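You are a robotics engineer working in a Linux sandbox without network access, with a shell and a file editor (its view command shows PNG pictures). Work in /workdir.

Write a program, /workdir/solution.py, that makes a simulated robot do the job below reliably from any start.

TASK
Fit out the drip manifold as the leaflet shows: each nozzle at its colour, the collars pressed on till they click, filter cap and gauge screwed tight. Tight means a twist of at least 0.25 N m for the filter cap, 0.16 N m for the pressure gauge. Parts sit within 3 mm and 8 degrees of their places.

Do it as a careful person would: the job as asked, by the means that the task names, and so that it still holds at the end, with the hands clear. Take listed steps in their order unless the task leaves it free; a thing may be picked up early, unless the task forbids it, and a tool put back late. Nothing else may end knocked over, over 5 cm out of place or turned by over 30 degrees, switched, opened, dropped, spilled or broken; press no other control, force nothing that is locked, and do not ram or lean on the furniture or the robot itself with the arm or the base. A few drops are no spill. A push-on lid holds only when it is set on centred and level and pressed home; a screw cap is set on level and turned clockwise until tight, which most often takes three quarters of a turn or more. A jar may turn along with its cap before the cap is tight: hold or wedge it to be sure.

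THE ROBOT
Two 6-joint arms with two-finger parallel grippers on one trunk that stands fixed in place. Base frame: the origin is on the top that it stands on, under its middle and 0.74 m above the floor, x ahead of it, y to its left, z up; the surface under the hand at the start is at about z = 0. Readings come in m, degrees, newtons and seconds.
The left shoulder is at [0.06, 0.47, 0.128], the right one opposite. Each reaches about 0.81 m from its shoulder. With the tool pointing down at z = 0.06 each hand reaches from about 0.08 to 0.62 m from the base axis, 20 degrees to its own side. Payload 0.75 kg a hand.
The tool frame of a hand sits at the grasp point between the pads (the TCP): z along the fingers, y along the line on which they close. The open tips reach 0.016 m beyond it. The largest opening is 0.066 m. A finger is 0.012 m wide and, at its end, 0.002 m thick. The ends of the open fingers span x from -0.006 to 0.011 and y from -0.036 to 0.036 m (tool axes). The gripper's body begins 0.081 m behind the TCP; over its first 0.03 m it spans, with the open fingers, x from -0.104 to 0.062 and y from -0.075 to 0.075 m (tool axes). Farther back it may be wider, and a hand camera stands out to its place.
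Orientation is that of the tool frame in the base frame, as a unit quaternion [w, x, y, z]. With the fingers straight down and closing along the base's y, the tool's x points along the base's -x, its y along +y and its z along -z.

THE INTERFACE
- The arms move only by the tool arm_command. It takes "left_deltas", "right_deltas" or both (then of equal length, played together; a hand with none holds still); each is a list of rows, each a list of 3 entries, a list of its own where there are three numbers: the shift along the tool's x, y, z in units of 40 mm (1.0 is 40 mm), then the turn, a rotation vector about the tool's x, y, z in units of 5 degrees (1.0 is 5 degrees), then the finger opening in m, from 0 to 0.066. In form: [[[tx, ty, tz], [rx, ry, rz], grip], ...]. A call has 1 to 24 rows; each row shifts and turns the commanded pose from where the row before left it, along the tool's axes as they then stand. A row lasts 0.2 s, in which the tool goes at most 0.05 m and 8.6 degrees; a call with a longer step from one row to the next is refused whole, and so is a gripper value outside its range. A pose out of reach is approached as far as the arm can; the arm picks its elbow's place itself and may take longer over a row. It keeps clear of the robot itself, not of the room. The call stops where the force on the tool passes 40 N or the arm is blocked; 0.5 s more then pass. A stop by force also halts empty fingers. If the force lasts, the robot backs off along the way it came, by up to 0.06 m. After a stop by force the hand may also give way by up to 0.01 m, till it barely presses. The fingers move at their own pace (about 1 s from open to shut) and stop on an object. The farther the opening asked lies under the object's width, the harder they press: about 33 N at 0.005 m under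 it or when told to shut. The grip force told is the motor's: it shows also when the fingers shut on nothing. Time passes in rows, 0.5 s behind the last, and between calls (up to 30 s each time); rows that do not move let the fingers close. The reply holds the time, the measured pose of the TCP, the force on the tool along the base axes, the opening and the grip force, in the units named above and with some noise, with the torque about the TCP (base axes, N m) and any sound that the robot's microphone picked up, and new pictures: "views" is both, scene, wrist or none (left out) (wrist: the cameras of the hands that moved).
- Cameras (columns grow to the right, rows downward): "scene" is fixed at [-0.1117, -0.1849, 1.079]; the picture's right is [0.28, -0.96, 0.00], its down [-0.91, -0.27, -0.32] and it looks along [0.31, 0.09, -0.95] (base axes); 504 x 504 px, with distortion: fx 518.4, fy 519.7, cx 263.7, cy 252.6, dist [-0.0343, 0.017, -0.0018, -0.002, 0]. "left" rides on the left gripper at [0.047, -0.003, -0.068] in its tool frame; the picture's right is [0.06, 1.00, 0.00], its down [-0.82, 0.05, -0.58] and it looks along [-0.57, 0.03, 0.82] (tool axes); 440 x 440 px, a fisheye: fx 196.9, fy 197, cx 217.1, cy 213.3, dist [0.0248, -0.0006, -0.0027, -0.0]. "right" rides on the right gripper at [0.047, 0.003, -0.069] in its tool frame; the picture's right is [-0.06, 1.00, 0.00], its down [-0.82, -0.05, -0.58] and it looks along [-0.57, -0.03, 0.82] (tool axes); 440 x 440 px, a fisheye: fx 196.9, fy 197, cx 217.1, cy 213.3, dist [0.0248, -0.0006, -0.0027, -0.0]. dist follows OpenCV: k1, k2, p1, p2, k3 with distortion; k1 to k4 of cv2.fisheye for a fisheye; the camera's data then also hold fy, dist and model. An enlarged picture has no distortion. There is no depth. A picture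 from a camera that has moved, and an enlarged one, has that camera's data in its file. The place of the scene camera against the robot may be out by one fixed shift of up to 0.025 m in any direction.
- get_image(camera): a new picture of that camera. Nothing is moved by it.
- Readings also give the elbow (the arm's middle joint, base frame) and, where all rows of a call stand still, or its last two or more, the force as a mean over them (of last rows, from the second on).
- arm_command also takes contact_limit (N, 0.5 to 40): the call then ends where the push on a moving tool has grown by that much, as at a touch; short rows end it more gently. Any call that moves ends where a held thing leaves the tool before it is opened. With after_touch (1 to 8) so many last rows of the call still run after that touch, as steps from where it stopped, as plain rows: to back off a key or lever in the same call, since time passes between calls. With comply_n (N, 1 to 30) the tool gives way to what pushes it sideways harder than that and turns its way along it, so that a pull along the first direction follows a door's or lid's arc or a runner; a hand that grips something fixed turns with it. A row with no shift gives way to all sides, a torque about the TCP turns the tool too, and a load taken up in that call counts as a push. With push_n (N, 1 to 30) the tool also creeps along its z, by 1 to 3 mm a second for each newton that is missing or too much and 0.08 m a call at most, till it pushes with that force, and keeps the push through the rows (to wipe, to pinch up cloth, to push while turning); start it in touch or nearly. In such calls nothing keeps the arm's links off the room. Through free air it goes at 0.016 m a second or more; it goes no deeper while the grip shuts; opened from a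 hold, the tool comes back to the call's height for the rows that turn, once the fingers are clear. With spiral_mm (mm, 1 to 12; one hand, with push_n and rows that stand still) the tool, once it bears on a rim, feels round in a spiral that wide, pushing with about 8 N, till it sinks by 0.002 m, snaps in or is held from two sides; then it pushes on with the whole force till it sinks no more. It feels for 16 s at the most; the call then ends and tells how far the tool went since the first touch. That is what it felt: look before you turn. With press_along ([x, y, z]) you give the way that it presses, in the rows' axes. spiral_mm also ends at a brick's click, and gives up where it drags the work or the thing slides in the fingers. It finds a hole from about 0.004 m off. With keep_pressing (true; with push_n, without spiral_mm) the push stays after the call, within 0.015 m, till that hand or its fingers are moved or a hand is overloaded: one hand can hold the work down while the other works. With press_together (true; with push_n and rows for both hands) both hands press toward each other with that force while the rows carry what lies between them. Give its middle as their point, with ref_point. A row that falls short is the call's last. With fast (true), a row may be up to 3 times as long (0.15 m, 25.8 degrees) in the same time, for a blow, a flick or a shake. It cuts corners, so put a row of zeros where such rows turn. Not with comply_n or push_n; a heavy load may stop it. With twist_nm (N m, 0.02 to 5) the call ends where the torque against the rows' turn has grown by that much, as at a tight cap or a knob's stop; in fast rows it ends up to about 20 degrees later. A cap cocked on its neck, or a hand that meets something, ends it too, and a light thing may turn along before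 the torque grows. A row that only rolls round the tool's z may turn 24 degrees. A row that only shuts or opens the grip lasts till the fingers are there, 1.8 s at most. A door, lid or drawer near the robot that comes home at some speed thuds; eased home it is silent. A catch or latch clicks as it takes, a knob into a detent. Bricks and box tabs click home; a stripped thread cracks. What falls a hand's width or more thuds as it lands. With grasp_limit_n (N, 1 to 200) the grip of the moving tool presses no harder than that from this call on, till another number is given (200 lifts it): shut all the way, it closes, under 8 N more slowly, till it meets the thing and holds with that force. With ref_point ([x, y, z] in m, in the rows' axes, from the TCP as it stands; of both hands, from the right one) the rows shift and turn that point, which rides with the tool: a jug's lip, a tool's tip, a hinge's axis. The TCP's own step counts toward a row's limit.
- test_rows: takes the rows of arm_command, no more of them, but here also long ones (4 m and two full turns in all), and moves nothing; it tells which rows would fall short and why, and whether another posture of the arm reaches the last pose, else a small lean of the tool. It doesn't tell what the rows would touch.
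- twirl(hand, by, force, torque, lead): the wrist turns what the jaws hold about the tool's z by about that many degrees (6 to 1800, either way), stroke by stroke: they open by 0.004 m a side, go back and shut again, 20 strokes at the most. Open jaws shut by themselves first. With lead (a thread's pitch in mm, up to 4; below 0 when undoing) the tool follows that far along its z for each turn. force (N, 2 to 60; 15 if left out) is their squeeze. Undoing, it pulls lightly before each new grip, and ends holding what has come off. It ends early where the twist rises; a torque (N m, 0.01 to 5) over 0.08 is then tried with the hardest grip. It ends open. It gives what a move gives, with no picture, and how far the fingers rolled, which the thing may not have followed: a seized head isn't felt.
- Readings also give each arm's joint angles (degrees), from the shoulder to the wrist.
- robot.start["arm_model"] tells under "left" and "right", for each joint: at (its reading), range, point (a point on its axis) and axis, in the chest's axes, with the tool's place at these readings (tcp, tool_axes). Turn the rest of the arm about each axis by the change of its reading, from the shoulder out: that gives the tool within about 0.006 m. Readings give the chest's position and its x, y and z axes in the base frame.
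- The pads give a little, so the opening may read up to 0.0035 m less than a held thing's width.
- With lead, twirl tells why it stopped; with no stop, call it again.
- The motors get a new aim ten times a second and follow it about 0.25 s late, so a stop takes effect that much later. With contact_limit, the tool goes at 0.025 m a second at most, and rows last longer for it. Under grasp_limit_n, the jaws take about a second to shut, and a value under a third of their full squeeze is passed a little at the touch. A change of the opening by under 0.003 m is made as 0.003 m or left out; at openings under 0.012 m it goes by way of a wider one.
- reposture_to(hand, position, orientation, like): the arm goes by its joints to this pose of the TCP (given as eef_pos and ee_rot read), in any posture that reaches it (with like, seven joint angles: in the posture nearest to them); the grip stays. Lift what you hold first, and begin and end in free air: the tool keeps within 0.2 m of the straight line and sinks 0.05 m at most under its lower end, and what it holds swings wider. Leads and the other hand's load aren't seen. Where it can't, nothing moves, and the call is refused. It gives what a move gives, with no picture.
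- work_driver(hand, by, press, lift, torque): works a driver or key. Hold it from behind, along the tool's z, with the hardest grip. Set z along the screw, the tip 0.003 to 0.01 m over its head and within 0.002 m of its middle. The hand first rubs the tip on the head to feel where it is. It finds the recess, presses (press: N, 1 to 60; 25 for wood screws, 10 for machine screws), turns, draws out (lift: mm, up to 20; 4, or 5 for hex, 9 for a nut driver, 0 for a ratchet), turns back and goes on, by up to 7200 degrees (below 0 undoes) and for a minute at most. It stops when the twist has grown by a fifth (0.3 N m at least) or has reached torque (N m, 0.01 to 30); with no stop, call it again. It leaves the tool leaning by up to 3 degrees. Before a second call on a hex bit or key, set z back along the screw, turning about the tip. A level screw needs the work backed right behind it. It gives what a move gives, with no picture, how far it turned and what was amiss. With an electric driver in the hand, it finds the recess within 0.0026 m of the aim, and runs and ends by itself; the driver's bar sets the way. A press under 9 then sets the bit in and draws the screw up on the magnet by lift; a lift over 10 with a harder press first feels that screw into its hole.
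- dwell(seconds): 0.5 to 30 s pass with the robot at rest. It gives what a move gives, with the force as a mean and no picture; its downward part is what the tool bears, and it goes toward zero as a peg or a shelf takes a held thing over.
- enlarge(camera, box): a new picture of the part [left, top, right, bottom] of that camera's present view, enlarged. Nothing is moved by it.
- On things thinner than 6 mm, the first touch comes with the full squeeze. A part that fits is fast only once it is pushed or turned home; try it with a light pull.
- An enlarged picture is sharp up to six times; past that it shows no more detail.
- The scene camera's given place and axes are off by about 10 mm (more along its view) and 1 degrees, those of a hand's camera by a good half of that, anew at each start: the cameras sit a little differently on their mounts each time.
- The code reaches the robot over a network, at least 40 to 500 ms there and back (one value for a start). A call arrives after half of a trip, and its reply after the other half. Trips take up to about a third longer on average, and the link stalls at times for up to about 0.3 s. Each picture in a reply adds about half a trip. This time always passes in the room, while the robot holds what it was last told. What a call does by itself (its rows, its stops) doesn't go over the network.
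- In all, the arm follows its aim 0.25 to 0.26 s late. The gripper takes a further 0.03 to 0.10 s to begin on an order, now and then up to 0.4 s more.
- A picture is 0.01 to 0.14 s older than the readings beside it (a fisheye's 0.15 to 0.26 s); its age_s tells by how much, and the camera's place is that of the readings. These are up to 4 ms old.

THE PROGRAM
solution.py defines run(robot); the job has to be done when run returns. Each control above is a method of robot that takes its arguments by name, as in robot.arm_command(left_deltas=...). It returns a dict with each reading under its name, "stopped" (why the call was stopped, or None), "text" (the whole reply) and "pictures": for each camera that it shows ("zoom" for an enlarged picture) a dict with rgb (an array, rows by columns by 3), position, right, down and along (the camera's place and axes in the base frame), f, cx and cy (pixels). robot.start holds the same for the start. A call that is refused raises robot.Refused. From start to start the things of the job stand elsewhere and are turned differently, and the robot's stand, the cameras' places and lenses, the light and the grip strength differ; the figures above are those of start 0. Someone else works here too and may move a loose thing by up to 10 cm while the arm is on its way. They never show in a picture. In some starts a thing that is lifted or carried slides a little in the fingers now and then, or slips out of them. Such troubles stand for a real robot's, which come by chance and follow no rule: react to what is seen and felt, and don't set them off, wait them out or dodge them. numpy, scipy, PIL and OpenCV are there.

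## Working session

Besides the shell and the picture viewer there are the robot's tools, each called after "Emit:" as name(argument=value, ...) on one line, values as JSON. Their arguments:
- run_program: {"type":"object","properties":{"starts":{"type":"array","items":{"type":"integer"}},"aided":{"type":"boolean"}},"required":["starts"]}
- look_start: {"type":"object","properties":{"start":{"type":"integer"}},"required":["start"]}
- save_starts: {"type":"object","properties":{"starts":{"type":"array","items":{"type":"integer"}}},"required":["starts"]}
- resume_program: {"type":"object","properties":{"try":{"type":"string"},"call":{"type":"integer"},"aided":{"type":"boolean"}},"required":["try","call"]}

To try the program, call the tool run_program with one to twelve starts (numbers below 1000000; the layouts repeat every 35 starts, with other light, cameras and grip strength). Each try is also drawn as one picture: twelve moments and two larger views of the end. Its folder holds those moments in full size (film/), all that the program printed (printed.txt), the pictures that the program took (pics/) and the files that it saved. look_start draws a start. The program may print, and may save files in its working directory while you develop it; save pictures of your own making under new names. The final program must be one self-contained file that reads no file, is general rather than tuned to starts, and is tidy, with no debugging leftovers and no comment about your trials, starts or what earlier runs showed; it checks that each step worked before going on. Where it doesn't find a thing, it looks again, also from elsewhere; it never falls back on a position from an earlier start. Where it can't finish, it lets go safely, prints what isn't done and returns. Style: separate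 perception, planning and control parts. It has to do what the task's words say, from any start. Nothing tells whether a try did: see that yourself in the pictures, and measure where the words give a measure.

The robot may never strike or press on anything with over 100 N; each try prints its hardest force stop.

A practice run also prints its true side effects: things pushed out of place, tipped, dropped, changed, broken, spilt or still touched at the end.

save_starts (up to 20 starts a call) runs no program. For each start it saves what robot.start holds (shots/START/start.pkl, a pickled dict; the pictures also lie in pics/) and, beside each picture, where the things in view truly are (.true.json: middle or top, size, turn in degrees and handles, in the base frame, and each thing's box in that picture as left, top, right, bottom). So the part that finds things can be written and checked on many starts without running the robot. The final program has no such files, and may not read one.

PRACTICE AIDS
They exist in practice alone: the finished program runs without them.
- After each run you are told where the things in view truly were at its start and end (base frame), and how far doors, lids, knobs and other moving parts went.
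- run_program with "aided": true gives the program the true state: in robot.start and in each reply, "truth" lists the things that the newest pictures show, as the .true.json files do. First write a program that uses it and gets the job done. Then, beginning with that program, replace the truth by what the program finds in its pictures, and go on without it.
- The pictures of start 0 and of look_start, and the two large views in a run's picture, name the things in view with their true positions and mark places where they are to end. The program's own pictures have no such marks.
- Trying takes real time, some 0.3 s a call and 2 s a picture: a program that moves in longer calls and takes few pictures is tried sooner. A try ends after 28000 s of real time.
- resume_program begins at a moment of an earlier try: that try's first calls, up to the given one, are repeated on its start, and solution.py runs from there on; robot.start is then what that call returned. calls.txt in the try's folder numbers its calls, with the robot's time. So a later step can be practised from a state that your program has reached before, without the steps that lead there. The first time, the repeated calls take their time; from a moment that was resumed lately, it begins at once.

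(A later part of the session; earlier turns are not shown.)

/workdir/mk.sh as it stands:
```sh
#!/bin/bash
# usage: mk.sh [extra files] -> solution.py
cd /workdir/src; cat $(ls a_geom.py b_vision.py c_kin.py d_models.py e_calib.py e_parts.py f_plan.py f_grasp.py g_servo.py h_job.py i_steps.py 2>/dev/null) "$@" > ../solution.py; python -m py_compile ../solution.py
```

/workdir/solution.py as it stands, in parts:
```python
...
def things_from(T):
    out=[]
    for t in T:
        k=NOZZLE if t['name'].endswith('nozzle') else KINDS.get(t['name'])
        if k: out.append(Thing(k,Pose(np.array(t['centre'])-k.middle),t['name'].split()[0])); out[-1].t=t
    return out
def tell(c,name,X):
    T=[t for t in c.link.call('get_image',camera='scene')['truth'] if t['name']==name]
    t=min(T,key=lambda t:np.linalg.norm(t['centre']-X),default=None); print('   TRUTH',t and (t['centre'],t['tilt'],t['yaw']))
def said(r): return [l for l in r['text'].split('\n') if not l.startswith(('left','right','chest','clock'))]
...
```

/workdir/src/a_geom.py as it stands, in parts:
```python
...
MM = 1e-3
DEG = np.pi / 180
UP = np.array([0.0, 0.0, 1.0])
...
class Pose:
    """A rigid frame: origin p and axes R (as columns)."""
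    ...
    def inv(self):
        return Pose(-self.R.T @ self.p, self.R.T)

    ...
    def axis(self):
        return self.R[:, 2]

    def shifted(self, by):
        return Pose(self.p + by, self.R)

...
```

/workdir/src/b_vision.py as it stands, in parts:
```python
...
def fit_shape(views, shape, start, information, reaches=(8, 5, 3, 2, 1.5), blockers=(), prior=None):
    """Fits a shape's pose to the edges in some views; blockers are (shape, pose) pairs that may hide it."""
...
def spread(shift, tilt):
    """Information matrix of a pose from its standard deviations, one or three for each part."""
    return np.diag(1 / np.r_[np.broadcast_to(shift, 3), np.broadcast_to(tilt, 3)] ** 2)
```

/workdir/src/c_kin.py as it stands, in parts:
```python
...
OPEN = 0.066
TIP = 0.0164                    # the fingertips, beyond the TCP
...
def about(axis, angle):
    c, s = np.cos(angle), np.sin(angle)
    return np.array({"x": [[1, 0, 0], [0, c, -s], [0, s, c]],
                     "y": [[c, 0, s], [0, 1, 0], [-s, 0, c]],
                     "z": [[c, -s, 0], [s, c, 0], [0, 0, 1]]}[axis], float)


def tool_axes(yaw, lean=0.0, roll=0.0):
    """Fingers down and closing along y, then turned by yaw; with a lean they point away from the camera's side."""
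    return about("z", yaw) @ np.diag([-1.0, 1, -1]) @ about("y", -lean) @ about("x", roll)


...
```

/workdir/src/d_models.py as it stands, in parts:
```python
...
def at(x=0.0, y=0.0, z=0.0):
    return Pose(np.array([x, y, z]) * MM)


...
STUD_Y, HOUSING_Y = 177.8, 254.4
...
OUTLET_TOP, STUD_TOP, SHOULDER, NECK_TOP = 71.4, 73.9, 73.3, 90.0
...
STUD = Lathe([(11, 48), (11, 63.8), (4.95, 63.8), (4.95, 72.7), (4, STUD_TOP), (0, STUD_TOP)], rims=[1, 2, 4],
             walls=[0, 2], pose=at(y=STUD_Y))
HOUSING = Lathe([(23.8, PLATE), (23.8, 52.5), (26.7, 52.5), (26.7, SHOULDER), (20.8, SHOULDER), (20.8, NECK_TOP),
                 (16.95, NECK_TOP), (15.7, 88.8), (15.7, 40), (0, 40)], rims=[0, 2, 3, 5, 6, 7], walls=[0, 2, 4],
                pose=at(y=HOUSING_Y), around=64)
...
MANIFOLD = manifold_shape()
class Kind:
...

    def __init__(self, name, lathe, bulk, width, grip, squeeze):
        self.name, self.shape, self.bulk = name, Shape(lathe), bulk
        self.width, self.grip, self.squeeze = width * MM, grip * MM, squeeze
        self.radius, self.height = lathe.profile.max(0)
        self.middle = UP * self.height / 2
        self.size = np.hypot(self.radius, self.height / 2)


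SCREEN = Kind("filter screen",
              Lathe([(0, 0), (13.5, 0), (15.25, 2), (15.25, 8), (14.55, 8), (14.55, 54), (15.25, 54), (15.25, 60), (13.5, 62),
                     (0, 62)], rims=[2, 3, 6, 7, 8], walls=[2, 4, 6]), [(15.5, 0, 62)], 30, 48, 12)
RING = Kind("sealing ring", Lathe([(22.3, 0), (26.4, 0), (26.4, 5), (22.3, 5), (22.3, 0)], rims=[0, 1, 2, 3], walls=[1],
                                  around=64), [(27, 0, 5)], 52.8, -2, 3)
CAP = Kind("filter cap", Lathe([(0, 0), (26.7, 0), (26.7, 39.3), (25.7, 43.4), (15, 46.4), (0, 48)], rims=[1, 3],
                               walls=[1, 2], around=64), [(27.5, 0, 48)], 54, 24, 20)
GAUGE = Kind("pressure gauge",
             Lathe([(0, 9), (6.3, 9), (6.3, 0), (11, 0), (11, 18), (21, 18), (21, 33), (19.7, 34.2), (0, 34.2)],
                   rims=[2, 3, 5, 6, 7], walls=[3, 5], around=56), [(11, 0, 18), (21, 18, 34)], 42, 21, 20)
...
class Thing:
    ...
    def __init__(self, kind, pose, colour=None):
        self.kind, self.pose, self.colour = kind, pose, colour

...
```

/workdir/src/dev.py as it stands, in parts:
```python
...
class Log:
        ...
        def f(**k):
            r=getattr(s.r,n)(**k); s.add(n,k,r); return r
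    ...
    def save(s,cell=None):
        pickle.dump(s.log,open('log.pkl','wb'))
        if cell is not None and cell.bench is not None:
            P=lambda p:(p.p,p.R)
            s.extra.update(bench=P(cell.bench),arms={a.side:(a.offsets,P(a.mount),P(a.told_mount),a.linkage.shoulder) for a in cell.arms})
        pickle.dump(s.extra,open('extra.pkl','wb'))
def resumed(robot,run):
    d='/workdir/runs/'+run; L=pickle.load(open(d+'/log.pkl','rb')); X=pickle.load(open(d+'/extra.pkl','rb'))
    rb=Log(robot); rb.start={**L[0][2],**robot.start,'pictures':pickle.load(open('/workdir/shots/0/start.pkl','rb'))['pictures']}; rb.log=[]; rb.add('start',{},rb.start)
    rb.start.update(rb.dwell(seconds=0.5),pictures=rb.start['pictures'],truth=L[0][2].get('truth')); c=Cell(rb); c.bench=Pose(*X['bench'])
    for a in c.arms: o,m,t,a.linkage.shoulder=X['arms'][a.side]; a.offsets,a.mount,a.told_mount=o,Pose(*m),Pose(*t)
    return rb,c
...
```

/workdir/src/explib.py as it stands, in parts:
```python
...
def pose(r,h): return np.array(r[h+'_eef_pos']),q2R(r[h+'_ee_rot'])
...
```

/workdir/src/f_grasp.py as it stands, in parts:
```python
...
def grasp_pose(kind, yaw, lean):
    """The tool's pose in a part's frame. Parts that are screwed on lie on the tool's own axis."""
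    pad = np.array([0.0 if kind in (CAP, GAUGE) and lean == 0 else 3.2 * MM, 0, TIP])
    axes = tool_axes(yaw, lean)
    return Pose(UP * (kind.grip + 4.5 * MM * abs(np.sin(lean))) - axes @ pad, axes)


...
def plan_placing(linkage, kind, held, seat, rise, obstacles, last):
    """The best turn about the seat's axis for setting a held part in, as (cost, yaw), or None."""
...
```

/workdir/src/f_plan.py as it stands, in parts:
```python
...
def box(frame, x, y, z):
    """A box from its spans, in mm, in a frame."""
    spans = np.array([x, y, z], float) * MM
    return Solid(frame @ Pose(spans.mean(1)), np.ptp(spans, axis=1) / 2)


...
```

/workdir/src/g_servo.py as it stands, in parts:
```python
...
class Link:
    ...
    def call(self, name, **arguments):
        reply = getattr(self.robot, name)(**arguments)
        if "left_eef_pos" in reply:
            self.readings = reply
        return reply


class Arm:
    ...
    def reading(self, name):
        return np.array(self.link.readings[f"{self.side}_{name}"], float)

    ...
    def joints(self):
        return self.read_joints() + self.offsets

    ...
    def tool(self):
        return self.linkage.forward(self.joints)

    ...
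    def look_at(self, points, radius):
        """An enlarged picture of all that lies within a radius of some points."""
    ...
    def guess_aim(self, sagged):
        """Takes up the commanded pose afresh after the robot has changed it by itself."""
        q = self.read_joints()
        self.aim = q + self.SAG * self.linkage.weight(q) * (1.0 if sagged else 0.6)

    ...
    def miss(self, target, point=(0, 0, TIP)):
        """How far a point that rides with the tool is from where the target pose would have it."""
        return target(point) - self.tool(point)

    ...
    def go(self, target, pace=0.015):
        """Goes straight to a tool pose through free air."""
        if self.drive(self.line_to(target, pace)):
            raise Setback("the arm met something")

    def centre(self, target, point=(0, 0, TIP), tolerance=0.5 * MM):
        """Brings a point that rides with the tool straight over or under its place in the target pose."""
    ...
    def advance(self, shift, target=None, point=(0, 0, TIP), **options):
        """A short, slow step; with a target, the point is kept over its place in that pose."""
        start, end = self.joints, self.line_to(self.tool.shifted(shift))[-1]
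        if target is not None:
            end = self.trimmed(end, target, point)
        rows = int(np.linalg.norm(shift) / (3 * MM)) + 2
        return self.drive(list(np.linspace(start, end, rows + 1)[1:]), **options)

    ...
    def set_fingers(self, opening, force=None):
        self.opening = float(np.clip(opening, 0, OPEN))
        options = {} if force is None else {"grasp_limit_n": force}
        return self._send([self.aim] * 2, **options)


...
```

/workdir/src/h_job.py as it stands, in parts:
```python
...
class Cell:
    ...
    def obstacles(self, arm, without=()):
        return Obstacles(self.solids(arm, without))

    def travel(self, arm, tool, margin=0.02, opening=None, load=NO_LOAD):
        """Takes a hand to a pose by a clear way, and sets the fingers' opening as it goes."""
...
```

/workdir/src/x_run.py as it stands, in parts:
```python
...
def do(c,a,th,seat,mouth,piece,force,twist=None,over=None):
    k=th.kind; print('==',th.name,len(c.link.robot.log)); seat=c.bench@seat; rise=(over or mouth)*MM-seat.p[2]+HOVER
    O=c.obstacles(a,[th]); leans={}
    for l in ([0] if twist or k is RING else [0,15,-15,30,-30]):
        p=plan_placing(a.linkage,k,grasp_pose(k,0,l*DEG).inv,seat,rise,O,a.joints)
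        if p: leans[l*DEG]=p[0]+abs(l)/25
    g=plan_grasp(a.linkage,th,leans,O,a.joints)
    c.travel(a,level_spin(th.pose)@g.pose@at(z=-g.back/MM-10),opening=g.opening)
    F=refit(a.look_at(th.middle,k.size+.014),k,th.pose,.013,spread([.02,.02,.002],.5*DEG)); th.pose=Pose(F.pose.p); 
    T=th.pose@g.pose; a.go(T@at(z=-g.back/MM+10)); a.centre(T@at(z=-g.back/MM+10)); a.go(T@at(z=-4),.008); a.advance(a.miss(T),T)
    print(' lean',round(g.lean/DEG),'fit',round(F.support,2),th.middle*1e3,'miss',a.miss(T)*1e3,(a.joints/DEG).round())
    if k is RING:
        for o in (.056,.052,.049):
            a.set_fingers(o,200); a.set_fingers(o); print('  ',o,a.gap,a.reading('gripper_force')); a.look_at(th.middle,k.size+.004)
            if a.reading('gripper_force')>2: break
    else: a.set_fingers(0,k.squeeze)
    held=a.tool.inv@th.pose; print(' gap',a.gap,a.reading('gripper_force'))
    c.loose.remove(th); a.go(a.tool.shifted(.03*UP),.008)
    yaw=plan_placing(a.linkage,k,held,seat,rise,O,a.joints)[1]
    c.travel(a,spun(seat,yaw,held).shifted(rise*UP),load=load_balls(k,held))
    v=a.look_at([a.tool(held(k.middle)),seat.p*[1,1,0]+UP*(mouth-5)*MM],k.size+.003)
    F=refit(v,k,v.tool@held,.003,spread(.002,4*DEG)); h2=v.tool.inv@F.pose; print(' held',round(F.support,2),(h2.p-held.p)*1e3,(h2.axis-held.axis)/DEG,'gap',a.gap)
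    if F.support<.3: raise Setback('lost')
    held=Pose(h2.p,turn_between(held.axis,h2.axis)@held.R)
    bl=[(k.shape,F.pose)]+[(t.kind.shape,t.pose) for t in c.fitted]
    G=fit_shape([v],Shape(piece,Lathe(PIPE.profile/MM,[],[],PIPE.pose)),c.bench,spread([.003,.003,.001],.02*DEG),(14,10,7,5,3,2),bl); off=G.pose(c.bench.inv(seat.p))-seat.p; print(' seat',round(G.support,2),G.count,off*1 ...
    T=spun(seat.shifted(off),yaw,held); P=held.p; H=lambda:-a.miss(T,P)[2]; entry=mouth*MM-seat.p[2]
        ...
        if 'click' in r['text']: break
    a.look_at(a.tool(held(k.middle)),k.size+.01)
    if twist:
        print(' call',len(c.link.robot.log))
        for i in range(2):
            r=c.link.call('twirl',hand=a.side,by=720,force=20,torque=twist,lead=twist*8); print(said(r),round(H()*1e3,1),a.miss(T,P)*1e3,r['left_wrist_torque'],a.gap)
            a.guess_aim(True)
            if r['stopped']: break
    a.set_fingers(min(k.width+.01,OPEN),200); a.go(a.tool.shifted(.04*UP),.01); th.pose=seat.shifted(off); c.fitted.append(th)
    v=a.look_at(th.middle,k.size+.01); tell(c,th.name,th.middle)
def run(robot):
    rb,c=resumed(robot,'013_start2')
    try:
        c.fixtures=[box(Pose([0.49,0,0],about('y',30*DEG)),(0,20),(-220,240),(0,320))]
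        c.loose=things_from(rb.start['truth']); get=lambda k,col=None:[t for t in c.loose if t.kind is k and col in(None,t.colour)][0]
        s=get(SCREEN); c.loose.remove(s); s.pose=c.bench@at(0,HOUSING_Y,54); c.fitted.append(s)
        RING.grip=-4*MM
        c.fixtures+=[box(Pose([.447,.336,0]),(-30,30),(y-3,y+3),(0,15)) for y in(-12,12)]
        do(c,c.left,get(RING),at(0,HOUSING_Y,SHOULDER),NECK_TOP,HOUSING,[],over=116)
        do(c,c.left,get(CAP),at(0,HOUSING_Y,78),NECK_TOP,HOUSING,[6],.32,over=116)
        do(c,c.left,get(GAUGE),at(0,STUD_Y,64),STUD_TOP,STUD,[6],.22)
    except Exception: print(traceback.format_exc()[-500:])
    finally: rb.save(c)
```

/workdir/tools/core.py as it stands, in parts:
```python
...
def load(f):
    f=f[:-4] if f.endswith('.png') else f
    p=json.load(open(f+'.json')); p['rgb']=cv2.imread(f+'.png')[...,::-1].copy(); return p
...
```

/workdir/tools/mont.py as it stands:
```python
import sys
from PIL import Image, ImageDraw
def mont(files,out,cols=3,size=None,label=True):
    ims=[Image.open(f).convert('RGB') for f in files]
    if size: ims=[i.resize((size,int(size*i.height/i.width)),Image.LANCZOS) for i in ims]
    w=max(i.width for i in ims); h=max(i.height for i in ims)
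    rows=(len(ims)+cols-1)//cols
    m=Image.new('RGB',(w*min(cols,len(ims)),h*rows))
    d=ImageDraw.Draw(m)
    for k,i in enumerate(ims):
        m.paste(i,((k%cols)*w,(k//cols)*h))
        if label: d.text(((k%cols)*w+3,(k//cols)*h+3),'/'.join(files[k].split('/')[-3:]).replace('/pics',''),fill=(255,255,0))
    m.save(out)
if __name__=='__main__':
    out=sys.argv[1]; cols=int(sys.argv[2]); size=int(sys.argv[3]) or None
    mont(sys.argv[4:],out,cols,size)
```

Emit:
resume_program(try="013_start2", call=90, aided=true)

```text
start 2: the program ran to its end; ended at 206 s after 24 calls; force stops 0; side effects: none; picture: runs/014_start2/film.png
truly, at the start (base frame, m): green nozzle middle [0.171, -0.278, 0.026], turned -87.0 degrees; red nozzle middle [0.207, -0.213, 0.026], turned -108.0 degrees; red nozzle middle [0.338, -0.266, 0.026], turned 66.0 degrees; yellow nozzle middle [0.246, -0.393, 0.026], turned 50.0 degrees; green nozzle middle [0.352, -0.374, 0.029], turned -85.0 degrees; yellow nozzle middle [0.356, -0.416, 0.029], turned -85.0 degrees; filter screen middle [0.176, 0.025, 0.031], turned -156.0 degrees; sealing ring middle [0.443, 0.33, 0.019], turned -88.0 degrees; lock collar middle [0.414, -0.085, 0.008], turned -179.0 degrees; lock collar middle [0.435, -0.156, 0.008], turned 170.0 degrees; lock collar middle [0.402, -0.213, 0.008], turned -32.0 degrees; lock collar middle [0.46, -0.228, 0.008], turned 119.0 degrees; lock collar middle [0.501, -0.34, 0.008], turned 97.0 degrees; lock collar middle [0.368, -0.474, 0.008], turned 87.0 degrees; filter cap middle [0.223, 0.344, 0.024], turned 173.0 degrees; pressure gauge middle [0.446, 0.178, 0.017], turned -171.0 degrees
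truly, at the end (base frame, m): green nozzle middle [0.171, -0.278, 0.026], turned -87.0 degrees; red nozzle middle [0.207, -0.213, 0.026], turned -108.0 degrees; red nozzle middle [0.338, -0.266, 0.026], turned 66.0 degrees; yellow nozzle middle [0.246, -0.393, 0.026], turned 50.0 degrees; green nozzle middle [0.352, -0.374, 0.029], turned -85.0 degrees; yellow nozzle middle [0.356, -0.416, 0.029], turned -85.0 degrees; filter screen middle [0.31, 0.165, 0.085], turned -139.0 degrees; sealing ring middle [0.442, 0.333, 0.019], turned -87.0 degrees; lock collar middle [0.414, -0.085, 0.008], turned -179.0 degrees; lock collar middle [0.435, -0.156, 0.008], turned 170.0 degrees; lock collar middle [0.402, -0.213, 0.008], turned -32.0 degrees; lock collar middle [0.46, -0.228, 0.008], turned 119.0 degrees; lock collar middle [0.501, -0.34, 0.008], turned 97.0 degrees; lock collar middle [0.368, -0.474, 0.008], turned 87.0 degrees; filter cap middle [0.223, 0.344, 0.024], turned 173.0 degrees; pressure gauge middle [0.446, 0.178, 0.017], turned -171.0 degrees
== sealing ring 2
 lean 0 fit 0.35 [446.88 335.36  17.44] miss [-0.65 -0.38  0.27] [ 19.  20. 102.   0.  58.  18.]
   0.056 0.0558 0.1
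   0.052 0.052 0.7
   0.049 0.0489 0.6
 gap 0.0489 0.6
 held 0.14 [ 1.5  -1.    1.95] [-1.07 -0.19  0.01] gap 0.0486
Traceback (most recent call last):
  File "solution.py", line 1370, in run
    do(c,c.left,get(RING),at(0,HOUSING_Y,SHOULDER),NECK_TOP,HOUSING,[],over=116)
    ~~^^^^^^^^^^^^^^^^^^^^^^^^^^^^^^^^^^^^^^^^^^^^^^^^^^^^^^^^^^^^^^^^^^^^^^^^^^
  File "solution.py", line 1337, in do
    if F.support<.3: raise Setback('lost')
                     ^^^^^^^^^^^^^^^^^^^^^
<run_path>.Setback: lost
```

```bash
cd /workdir && python tools/mont.py v/a.png 3 500 $(ls runs/014_start2/pics/*zoom.png | tail -5) runs/014_start2/film/11*.png
```

```text
(no output)
```

View /workdir/v/a.png

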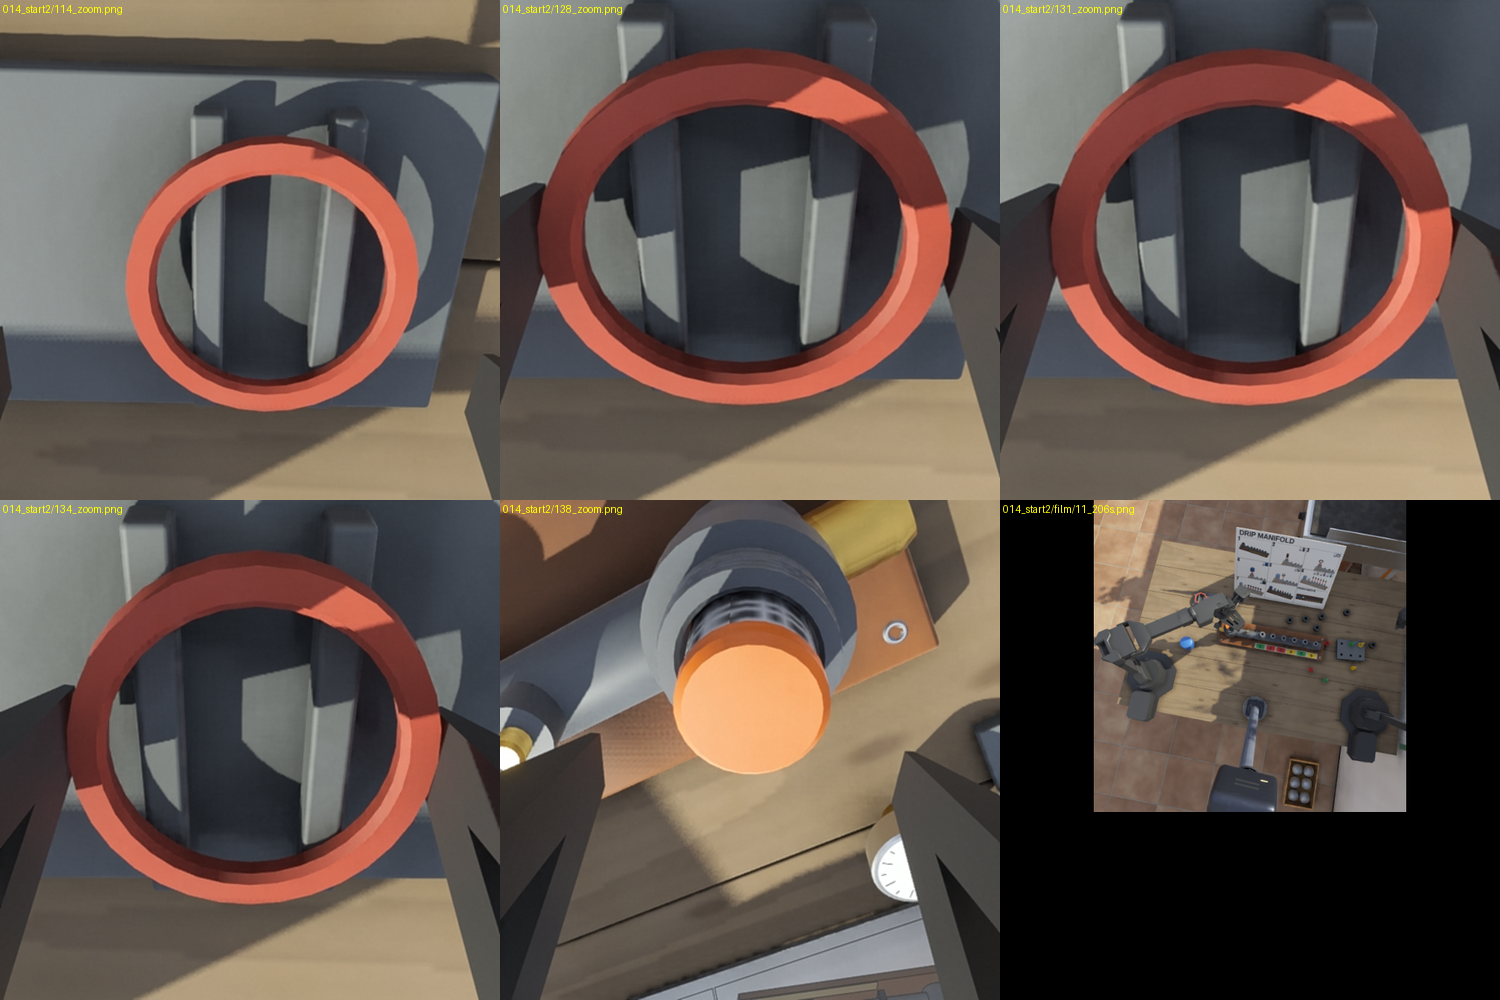

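```bash
cd /workdir && tail -26 runs/014_start2/calls.txt | tr '\n' ';' && cat > src/x_ring.py <<'E'
def ringz(c,a):
    r=c.link.call('get_image',camera='left'); return [(t['centre'],t['size'],t['tilt']) for t in r['truth'] if t['name']=='sealing ring']
def run(robot):
    rb,c=resumed(robot,'013_start2'); a=c.left; a.opening=.056
    try:
        T=a.tool; print(T((3.2*MM,0,TIP))*1e3,a.gap)
        T=T.shifted([0,0,-.003]); a.advance(a.miss(T),T)
        for o in (.050,.046,.042,.038):
            a.set_fingers(o,200); a.set_fingers(o); f=a.reading('gripper_force')
            a.go(T.shifted(.012*UP),.004); print(o,a.gap,f,a.reading('gripper_force'),ringz(c,a)); a.look_at(a.tool((0,0,.01)),.034)
            a.go(T.shifted(.002*UP),.004); a.set_fingers(.06); a.advance(a.miss(T),T); print('   ',ringz(c,a))
    except Exception: print(traceback.format_exc()[-500:])
    finally: rb.save(c)
E
./mk.sh dev.py x_ring.py
```

```text
89 169.9 s enlarge;90 170.0 s get_image;91 171.2 s dwell;92 175.4 s arm_command;93 175.4 s enlarge;94 177.8 s arm_command;95 179.4 s arm_command;96 180.9 s arm_command;97 182.5 s arm_command;98 184.1 s arm_command;99 185.7 s arm_command;100 187.3 s arm_command;101 189.5 s arm_command;102 191.5 s arm_command;103 192.7 s arm_command;104 193.6 s arm_command;105 193.7 s enlarge;106 194.8 s arm_command;107 195.7 s arm_command;108 195.8 s enlarge;109 197.5 s arm_command;110 198.5 s arm_command;111 198.6 s enlarge;112 201.4 s arm_command;113 205.6 s arm_command;114 205.6 s enlarge;
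```

Emit:
resume_program(try="014_start2", call=105, aided=true)

```text
start 2: the program ran to its end; ended at 242 s after 38 calls; force stops 0; side effects: none; picture: runs/015_start2/film.png
truly, at the start (base frame, m): green nozzle middle [0.171, -0.278, 0.026], turned -87.0 degrees; red nozzle middle [0.207, -0.213, 0.026], turned -108.0 degrees; red nozzle middle [0.338, -0.266, 0.026], turned 66.0 degrees; yellow nozzle middle [0.246, -0.393, 0.026], turned 50.0 degrees; green nozzle middle [0.352, -0.374, 0.029], turned -85.0 degrees; yellow nozzle middle [0.356, -0.416, 0.029], turned -85.0 degrees; filter screen middle [0.176, 0.025, 0.031], turned -156.0 degrees; sealing ring middle [0.443, 0.33, 0.019], turned -88.0 degrees; lock collar middle [0.414, -0.085, 0.008], turned -179.0 degrees; lock collar middle [0.435, -0.156, 0.008], turned 170.0 degrees; lock collar middle [0.402, -0.213, 0.008], turned -32.0 degrees; lock collar middle [0.46, -0.228, 0.008], turned 119.0 degrees; lock collar middle [0.501, -0.34, 0.008], turned 97.0 degrees; lock collar middle [0.368, -0.474, 0.008], turned 87.0 degrees; filter cap middle [0.223, 0.344, 0.024], turned 173.0 degrees; pressure gauge middle [0.446, 0.178, 0.017], turned -171.0 degrees
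truly, at the end (base frame, m): green nozzle middle [0.171, -0.278, 0.026], turned -87.0 degrees; red nozzle middle [0.207, -0.213, 0.026], turned -108.0 degrees; red nozzle middle [0.338, -0.266, 0.026], turned 66.0 degrees; yellow nozzle middle [0.246, -0.393, 0.026], turned 50.0 degrees; green nozzle middle [0.352, -0.374, 0.029], turned -85.0 degrees; yellow nozzle middle [0.356, -0.416, 0.029], turned -85.0 degrees; filter screen middle [0.31, 0.165, 0.085], turned -139.0 degrees; sealing ring middle [0.441, 0.346, 0.018], turned -80.0 degrees; lock collar middle [0.414, -0.085, 0.008], turned -179.0 degrees; lock collar middle [0.435, -0.156, 0.008], turned 170.0 degrees; lock collar middle [0.402, -0.213, 0.008], turned -32.0 degrees; lock collar middle [0.46, -0.228, 0.008], turned 119.0 degrees; lock collar middle [0.501, -0.34, 0.008], turned 97.0 degrees; lock collar middle [0.368, -0.474, 0.008], turned 87.0 degrees; filter cap middle [0.223, 0.344, 0.024], turned 173.0 degrees; pressure gauge middle [0.446, 0.178, 0.017], turned -171.0 degrees
[447.58 335.8   10.54] 0.0558
0.05 0.0498 0.5 0.0 [([0.443, 0.332, 0.019], [0.054, 0.054, 0.005], 0)]
    [([0.444, 0.332, 0.019], [0.054, 0.054, 0.005], 0)]
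0.046 0.0442 1.3 0.0 [([0.443, 0.336, 0.019], [0.054, 0.054, 0.005], 0)]
    [([0.441, 0.345, 0.019], [0.054, 0.054, 0.005], 2)]
0.042 0.0421 0.1 0.0 [([0.441, 0.345, 0.019], [0.054, 0.054, 0.005], 1)]
    [([0.441, 0.346, 0.018], [0.054, 0.054, 0.005], 18)]
0.038 0.0382 0.1 0.2 [([0.441, 0.346, 0.018], [0.054, 0.054, 0.005], 18)]
    [([0.441, 0.346, 0.018], [0.054, 0.054, 0.005], 18)]
```

```bash
cd /workdir && ls runs/015_start2/pics | grep png | tail -12 | tr '\n' ' '; python tools/mont.py v/a.png 4 400 $(ls runs/015_start2/pics/*.png | tail -12 | head -8); python - <<'E'
import pickle
L=pickle.load(open('/workdir/runs/015_start2/log.pkl','rb'))
for i,(n,k,d) in enumerate(L[:24]):
    print(i,n,d.get('left_finger_gap'),d.get('left_gripper_force'),d.get('left_eef_pos'),d.get('stopped'),[l for l in d['text'].split('\n') if not l.startswith(('left','right','chest','clock'))][:1] if n=='arm_command' else '')
E
```

```text
137_left.png 138_zoom.png 142_left.png 147_left.png 148_zoom.png 152_left.png 156_left.png 157_zoom.png 162_left.png 166_left.png 167_zoom.png 172_left.png 0 start 0.0558 0.0 [0.4451, 0.3331, 0.0305] None 
1 dwell 0.0558 0.1 [0.445, 0.3332, 0.0305] None 
2 arm_command 0.0558 0.0 [0.444, 0.3336, 0.0254] None []
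3 arm_command 0.0499 1.1 [0.444, 0.3336, 0.0254] None []
4 arm_command 0.0499 0.5 [0.4439, 0.3336, 0.0254] None []
5 arm_command 0.0498 0.0 [0.4445, 0.3342, 0.0383] None []
6 get_image None None None None 
7 enlarge None None None None 
8 arm_command 0.0499 0.5 [0.4461, 0.3336, 0.0371] None []
9 arm_command 0.0598 0.0 [0.4461, 0.3334, 0.0372] None []
10 arm_command 0.06 0.1 [0.4451, 0.3333, 0.0242] None []
11 get_image None None None None 
12 arm_command 0.0439 0.9 [0.4444, 0.3336, 0.0244] None []
13 arm_command 0.0445 1.3 [0.4445, 0.3333, 0.0243] None []
14 arm_command 0.0442 0.0 [0.444, 0.3336, 0.0371] None []
15 get_image None None None None 
16 enlarge None None None None 
17 arm_command 0.0473 0.0 [0.4438, 0.3334, 0.0287] None []
18 arm_command 0.0601 0.0 [0.4438, 0.3334, 0.0288] None []
19 arm_command 0.0601 0.1 [0.4449, 0.3331, 0.0287] None []
20 get_image None None None None 
21 arm_command 0.0421 0.0 [0.4452, 0.333, 0.0288] None []
22 arm_command 0.0421 0.1 [0.4453, 0.333, 0.0289] None []
23 arm_command 0.0421 0.0 [0.446, 0.3327, 0.0386] None []
```

View /workdir/v/a.png

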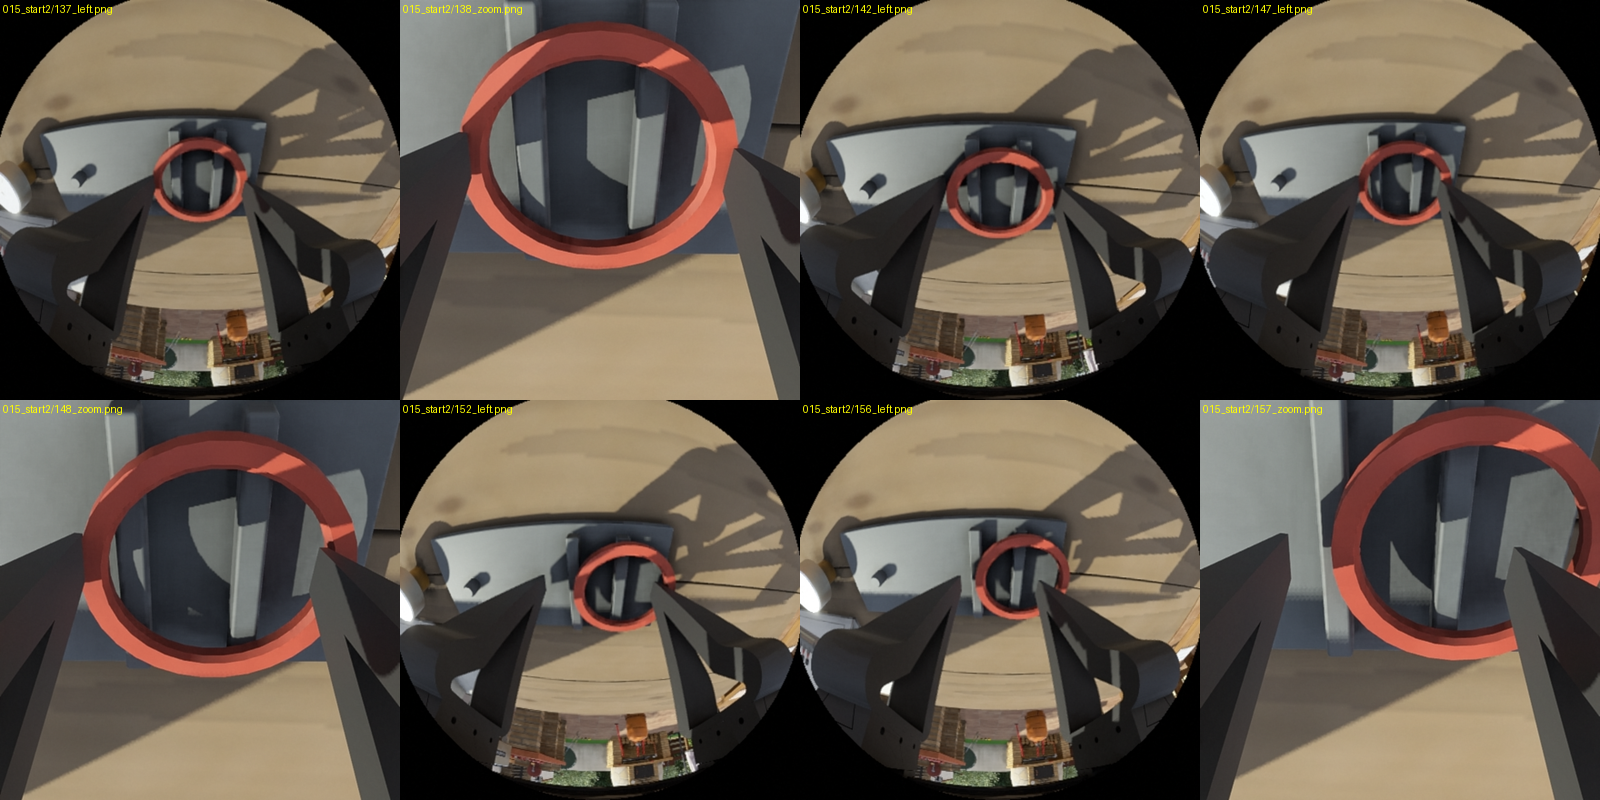

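```bash
cd /workdir
python - <<'E'
s=open('src/d_models.py').read()
s=s.replace("[(27, 0, 5)], 52.8, -2, 3)","[(27, 0, 5)], 5, 0, 10, aside=23.9)")
s=s.replace("""    def __init__(self, name, lathe, bulk, width, grip, squeeze):""","""    def __init__(self, name, lathe, bulk, width, grip, squeeze, aside=0.0):""")
s=s.replace("self.width, self.grip, self.squeeze = width * MM, grip * MM, squeeze","self.width, self.grip, self.squeeze, self.aside = width * MM, grip * MM, squeeze, aside * MM")
open('src/d_models.py','w').write(s)
s=open('src/f_grasp.py').read()
s=s.replace("3.2 * MM, 0, TIP])\n    axes","3.2 * MM, kind.aside, TIP])\n    axes")
open('src/f_grasp.py','w').write(s)
s=open('src/x_run.py').read()
a=s.index("    if k is RING:\n        for o"); b=s.index("    held=a.tool.inv")
s=s[:a]+"    a.set_fingers(0,k.squeeze); a.set_fingers(0)\n"+s[b:]
s=s.replace("        RING.grip=-4*MM\n","").replace("        c.fixtures+=[box(Pose([.447,.336,0]),(-30,30),(y-3,y+3),(0,15)) for y in(-12,12)]\n","")
s=s.replace("at(0,HOUSING_Y,SHOULDER),NECK_TOP,HOUSING,[],over=116)","at(0,HOUSING_Y,105),116,HOUSING,[])")
s=s.replace("    if F.support<.3: raise","    if a.gap<k.width-.004: raise")
s=s.replace("p=plan_placing(a.linkage,k,grasp_pose(k,0,l*DEG).inv,seat,rise,O,a.joints)","p=plan_placing(a.linkage,k,grasp_pose(k,0,l*DEG).inv,seat,rise,c.obstacles(a,[th]+c.fitted*(k is RING)),a.joints)").replace("plan_placing(a.linkage,k,held,seat,rise,O,a.joints)[1]","plan_placing(a.linkage,k,held,seat,rise,c.obstacles(a,c.fitted*(k is RING)),a.joints)[1]")
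s=s.replace("a.set_fingers(min(k.width+.01,OPEN),200);","a.set_fingers(min(k.width+.01,OPEN) if k is not RING else .009,200);")
s=s.replace("        do(c,c.left,get(CAP)","        c.fitted[-1].pose=c.bench@at(0,HOUSING_Y,SHOULDER); return\n        do(c,c.left,get(CAP)")
open('src/x_run.py','w').write(s)
E
./mk.sh dev.py x_run.py
```

```text
(no output)
```

Emit:
resume_program(try="013_start2", call=90, aided=true)

```text
start 2: the program ran to its end; ended at 218 s after 28 calls; force stops 0; side effects: none; picture: runs/016_start2/film.png
truly, at the start (base frame, m): green nozzle middle [0.171, -0.278, 0.026], turned -87.0 degrees; red nozzle middle [0.207, -0.213, 0.026], turned -108.0 degrees; red nozzle middle [0.338, -0.266, 0.026], turned 66.0 degrees; yellow nozzle middle [0.246, -0.393, 0.026], turned 50.0 degrees; green nozzle middle [0.352, -0.374, 0.029], turned -85.0 degrees; yellow nozzle middle [0.356, -0.416, 0.029], turned -85.0 degrees; filter screen middle [0.176, 0.025, 0.031], turned -156.0 degrees; sealing ring middle [0.443, 0.33, 0.019], turned -88.0 degrees; lock collar middle [0.414, -0.085, 0.008], turned -179.0 degrees; lock collar middle [0.435, -0.156, 0.008], turned 170.0 degrees; lock collar middle [0.402, -0.213, 0.008], turned -32.0 degrees; lock collar middle [0.46, -0.228, 0.008], turned 119.0 degrees; lock collar middle [0.501, -0.34, 0.008], turned 97.0 degrees; lock collar middle [0.368, -0.474, 0.008], turned 87.0 degrees; filter cap middle [0.223, 0.344, 0.024], turned 173.0 degrees; pressure gauge middle [0.446, 0.178, 0.017], turned -171.0 degrees
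truly, at the end (base frame, m): green nozzle middle [0.171, -0.278, 0.026], turned -87.0 degrees; red nozzle middle [0.207, -0.213, 0.026], turned -108.0 degrees; red nozzle middle [0.338, -0.266, 0.026], turned 66.0 degrees; yellow nozzle middle [0.246, -0.393, 0.026], turned 50.0 degrees; green nozzle middle [0.352, -0.374, 0.029], turned -85.0 degrees; yellow nozzle middle [0.356, -0.416, 0.029], turned -85.0 degrees; filter screen middle [0.311, 0.165, 0.085], turned -138.0 degrees; sealing ring middle [0.311, 0.165, 0.087], turned -113.0 degrees; lock collar middle [0.414, -0.085, 0.008], turned -179.0 degrees; lock collar middle [0.435, -0.156, 0.008], turned 170.0 degrees; lock collar middle [0.402, -0.213, 0.008], turned -32.0 degrees; lock collar middle [0.46, -0.228, 0.008], turned 119.0 degrees; lock collar middle [0.501, -0.34, 0.008], turned 97.0 degrees; lock collar middle [0.368, -0.474, 0.008], turned 87.0 degrees; filter cap middle [0.223, 0.344, 0.024], turned 173.0 degrees; pressure gauge middle [0.446, 0.178, 0.017], turned -171.0 degrees
== sealing ring 2
 lean 0 fit 0.83 [447.17 335.32  17.9 ] miss [ 0.81 -0.68  0.81] [ 23.  18. 103.  -0.  59. -18.]
 gap 0.0036 11.4
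 held 0.86 [ 1.22 -0.25  0.96] [0.36 0.11 0.  ] gap 0.0036
 seat 0.82 179 [ 0.21  0.85 -0.42]
17.5(0.4,0) 14.0(0.6,0) 10.5(0.5,-2) 6.7(0.7,0) 3.2(1.5,0) -1.4(1.1,-0)
   TRUTH ([0.311, 0.165, 0.087], 18, -113.0)
```

```bash
cd /workdir && python tools/mont.py v/a.png 4 400 $(ls runs/016_start2/pics/*zoom.png | tail -4)
```

```text
(no output)
```

View /workdir/v/a.png

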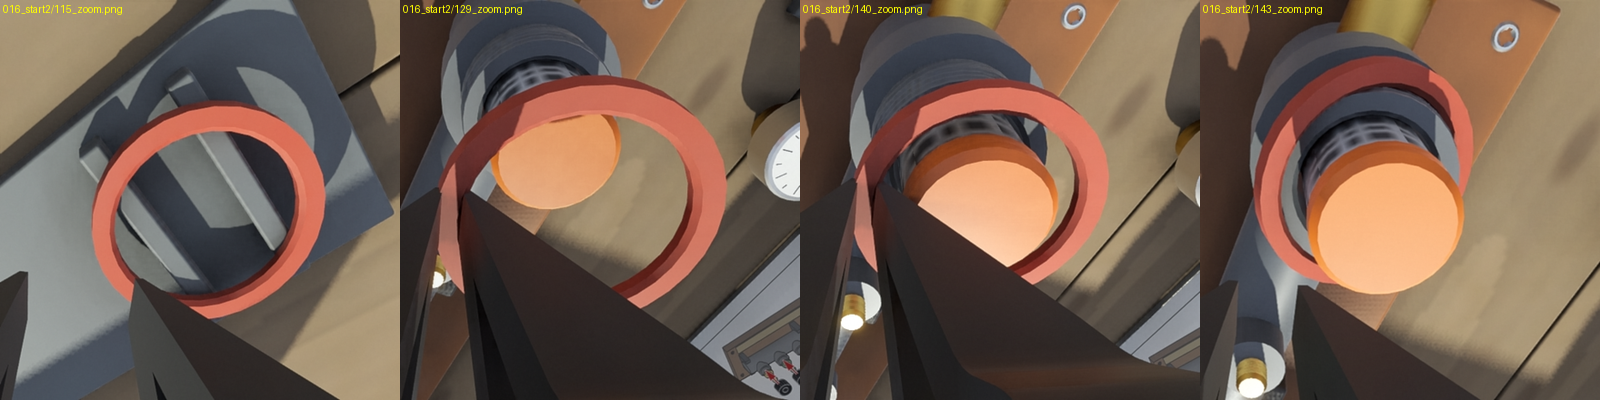

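```bash
cd /workdir && tail -1 runs/016_start2/calls.txt && python - <<'E'
s=open('src/x_run.py').read()
s=s[:s.index('def run(robot)')]
open('src/x_do.py','w').write(s)
E
cat > src/x_run.py <<'E'
def ring_state(c,a):
    H=c.bench@at(0,HOUSING_Y); v=a.look_at(H(UP*.088),.036); bl=[(MANIFOLD,c.bench),(SCREEN.shape,H@at(z=54))]
    hyp=[H@at(z=z) for z in (73.3,79,85)]+[H@at(z=87)@Pose(R=about('z',y)@about('y',16*DEG))@at(z=-2.5) for y in np.arange(12)*30*DEG]
    F=max((fit_shape([v],RING.shape,P,spread(.002,5*DEG),(12,10,7,5,3,2),bl) for P in hyp),key=lambda f:f.support)
    print(' ring',round(F.support,2),F.count,H.inv(F.pose(RING.middle))*1e3,F.pose.axis/DEG); return F.pose
def run(robot):
    rb,c=resumed(robot,'013_start2'); a=c.left; a.opening=.009
    try:
        c.fixtures=[box(Pose([0.49,0,0],about('y',30*DEG)),(0,20),(-220,240),(0,320))]
        c.loose=things_from(rb.start['truth']); get=lambda k,col=None:[t for t in c.loose if t.kind is k and col in(None,t.colour)][0]
        s=get(SCREEN); c.loose.remove(s); s.pose=c.bench@at(0,HOUSING_Y,54); c.fitted.append(s)
        s=get(RING); c.loose.remove(s); s.pose=c.bench@at(0,HOUSING_Y,SHOULDER); c.fitted.append(s)
        P=ring_state(c,a); high=-P.axis[:2]; H=c.bench@at(0,HOUSING_Y)
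        yaw=(np.arctan2(high[1],high[0])-np.pi/2+np.pi/2+50*DEG)%np.pi-np.pi/2-50*DEG; print(yaw/DEG)
        R=tool_axes(yaw); T=Pose(H.p+UP*.079-R@[3.2*MM,0,TIP],R)
        c.travel(a,T.shifted(.05*UP),opening=.046,margin=.005); a.go(T.shifted(.022*UP),.01); a.centre(T.shifted(.022*UP))
        for i in range(7):
            h=-a.miss(T)[2]
            if h<.001: break
            a.advance(-min(h,.004)*UP,T,learn=h>.018); print(-a.miss(T)*1e3,a.reading('wrist_force'))
        a.go(T.shifted(.045*UP),.01); ring_state(c,a); tell(c,'sealing ring',H.p)
        do(c,c.left,get(CAP),at(0,HOUSING_Y,78),NECK_TOP,HOUSING,[6],.32,over=116)
        do(c,c.left,get(GAUGE),at(0,STUD_Y,64),STUD_TOP,STUD,[6],.22)
    except Exception: print(traceback.format_exc()[-500:])
    finally: rb.save(c)
E
./mk.sh dev.py x_do.py x_run.py
```

```text
118 217.7 s get_image
```

Emit:
resume_program(try="016_start2", call=118, aided=true)

```text
start 2: the program ran to its end; ended at 540 s after 82 calls; force stops 0; side effects: none; picture: runs/017_start2/film.png
truly, at the start (base frame, m): green nozzle middle [0.171, -0.278, 0.026], turned -87.0 degrees; red nozzle middle [0.207, -0.213, 0.026], turned -108.0 degrees; red nozzle middle [0.338, -0.266, 0.026], turned 66.0 degrees; yellow nozzle middle [0.246, -0.393, 0.026], turned 50.0 degrees; green nozzle middle [0.352, -0.374, 0.029], turned -85.0 degrees; yellow nozzle middle [0.356, -0.416, 0.029], turned -85.0 degrees; filter screen middle [0.176, 0.025, 0.031], turned -156.0 degrees; sealing ring middle [0.443, 0.33, 0.019], turned -88.0 degrees; lock collar middle [0.414, -0.085, 0.008], turned -179.0 degrees; lock collar middle [0.435, -0.156, 0.008], turned 170.0 degrees; lock collar middle [0.402, -0.213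, 0.008], turned -32.0 degrees; lock collar middle [0.46, -0.228, 0.008], turned 119.0 degrees; lock collar middle [0.501, -0.34, 0.008], turned 97.0 degrees; lock collar middle [0.368, -0.474, 0.008], turned 87.0 degrees; filter cap middle [0.223, 0.344, 0.024], turned 173.0 degrees; pressure gauge middle [0.446, 0.178, 0.017], turned -171.0 degrees
truly, at the end (base frame, m): green nozzle middle [0.171, -0.278, 0.026], turned -87.0 degrees; red nozzle middle [0.207, -0.213, 0.026], turned -108.0 degrees; red nozzle middle [0.338, -0.266, 0.026], turned 66.0 degrees; yellow nozzle middle [0.246, -0.393, 0.026], turned 50.0 degrees; green nozzle middle [0.352, -0.374, 0.029], turned -85.0 degrees; yellow nozzle middle [0.356, -0.416, 0.029], turned -85.0 degrees; filter screen middle [0.311, 0.165, 0.085], turned -138.0 degrees; sealing ring middle [0.31, 0.164, 0.078], turned -115.0 degrees; lock collar middle [0.414, -0.085, 0.008], turned -179.0 degrees; lock collar middle [0.435, -0.156, 0.008], turned 170.0 degrees; lock collar middle [0.402, -0.213, 0.008], turned -32.0 degrees; lock collar middle [0.46, -0.228, 0.008], turned 119.0 degrees; lock collar middle [0.501, -0.34, 0.008], turned 97.0 degrees; lock collar middle [0.368, -0.474, 0.008], turned 87.0 degrees; filter cap middle [0.31, 0.165, 0.104], turned 163.0 degrees; pressure gauge middle [0.31, 0.088, 0.083], turned 180.0 degrees
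 ring 0.92 127 [-0.09  1.   86.31] [17.35  3.41 54.5 ]
-78.88989649166747
[ 0.38 -0.02 19.9 ] [ 0.4 -0.4 -1.1]
[ 0.1  -1.11 17.83] [ 0.9 -1.6  0.5]
[-0.14 -0.07 13.11] [-1.2  1.   0.9]
[-1.27 -1.    8.49] [-0.8 -0.5  1.3]
[-1.8  -2.14  6.84] [-1.  -0.3  6.5]
[-1.01 -2.18  5.12] [ 1.3 -1.   0.7]
[ 1.15 -0.27  1.37] [ 1.1 -1.6 -0.2]
 ring 0.88 112 [-0.12  0.36 76.73] [-0.02  0.28 57.3 ]
   TRUTH ([0.31, 0.164, 0.078], 0, -115.0)
== filter cap 17
 lean 0 fit 0.95 [228.37 347.19  21.61] miss [-0.72 -0.13 -0.26] [ 36. -15. 145.  -0.  51. -33.]
 gap 0.0529 15.8
 held 0.93 [0.08 0.74 0.56] [ 0.25 -0.22  0.  ] gap 0.0529
 seat 0.8 168 [0.39 0.87 0.21]
18.7(1.0,-1) 14.1(0.9,1) 10.0(0.3,1) 9.0(0.1,8) 9.1(0.2,5)
 press 6 [-0.5, 1.2, 9.5] None [] 9.0
 call 44
['fingers rolled: 720.0', 'strokes: 6'] 3.2 [ 0.03  0.25 -3.2 ] [0.02, 0.0, -0.01] 0.066
['fingers rolled: 371.0', 'strokes: 5', 'stopped: the twist at the wrist rose to the torque asked for'] 0.3 [ 0.63  0.33 -0.34] [0.04, 0.01, -0.02] 0.066
   TRUTH ([0.31, 0.165, 0.104], 0, 163.0)
== pressure gauge 50
 lean 0 fit 0.55 [451.97 182.72  14.91] miss [ 0.27 -0.46  2.01] [36. 32. 80. -0. 68.  7.]
 gap 0.0408 16.6
 held 0.7 [-1.08 -0.38 -0.23] [ 0.36 -0.03  0.  ] gap 0.0408
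 seat 0.87 91 [ 0.19  0.18 -0.62]
19.0(0.1,-2) 15.5(0.7,-0) 12.4(1.2,-1) 8.5(0.7,-0) 5.3(0.8,-0) 4.4(0.2,8) 4.3(0.2,9)
 press 6 [0.6, 0.0, 11.8] None [] 4.3
 call 77
['fingers rolled: 720.0', 'strokes: 6'] -1.6 [-0.2   0.07  1.62] [0.01, 0.02, 0.0] 0.0616
['fingers rolled: 345.0', 'strokes: 5', 'stopped: the twist at the wrist rose to the torque asked for'] 7.4 [-3.49  3.98 -7.38] [0.0, 0.03, -0.02] 0.066
   TRUTH ([0.31, 0.088, 0.083], 0, 180.0)
```

```bash
cd /workdir
python tools/mont.py v/a.png 5 320 $(ls runs/017_start2/pics/*zoom.png | tail -10); tail -1 runs/017_start2/calls.txt; cat > src/x_tq.py <<'E'
def run(robot):
    rb,c=resumed(robot,'013_start2'); a=c.left; a.opening=.052
    try:
        for k,seat in ((GAUGE,at(0,STUD_Y,64.5)),(CAP,at(0,HOUSING_Y,78.3))):
            T=c.bench@seat@grasp_pose(k,-90*DEG+40*DEG*(k is CAP),0); a.go(a.tool.shifted((T.p[2]+.06-a.tool.p[2])*UP)); a.opening=min(k.width+.014,OPEN); a.go(T.shifted(.05*UP)); a.centre(T.shifted(.05*UP),(0,0,TIP)); a.go(T.shifted(.004*UP),.008); a.advance(a.miss(T),T)
            a.set_fingers(0,200); print(k.name,a.gap,a.reading('gripper_force'),(a.joints/DEG).round()); q0=a.joints[5]; out=[]
            for i in range(26):
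                r=c.link.call('arm_command',left_deltas=[[[0,0,0],[0,0,.3 if i<10 else .8],0],[[0,0,0],[0,0,0],0]])
                y=[t['yaw'] for t in c.link.call('get_image',camera='left')['truth'] if t['name']==k.name] if i%2==0 else ''
                out.append(f"{(a.joints[5]-q0)/DEG:.1f}:{r['left_wrist_torque'][2]:.2f}{y}{said(r) or ''}")
                if r['stopped']: break
            print(' '.join(out)); a.guess_aim(True); a.set_fingers(min(k.width+.014,OPEN))
    except Exception: print(traceback.format_exc()[-500:])
    finally: rb.save(c)
E
./mk.sh dev.py x_do.py x_tq.py
```

```text
200 539.4 s get_image
```

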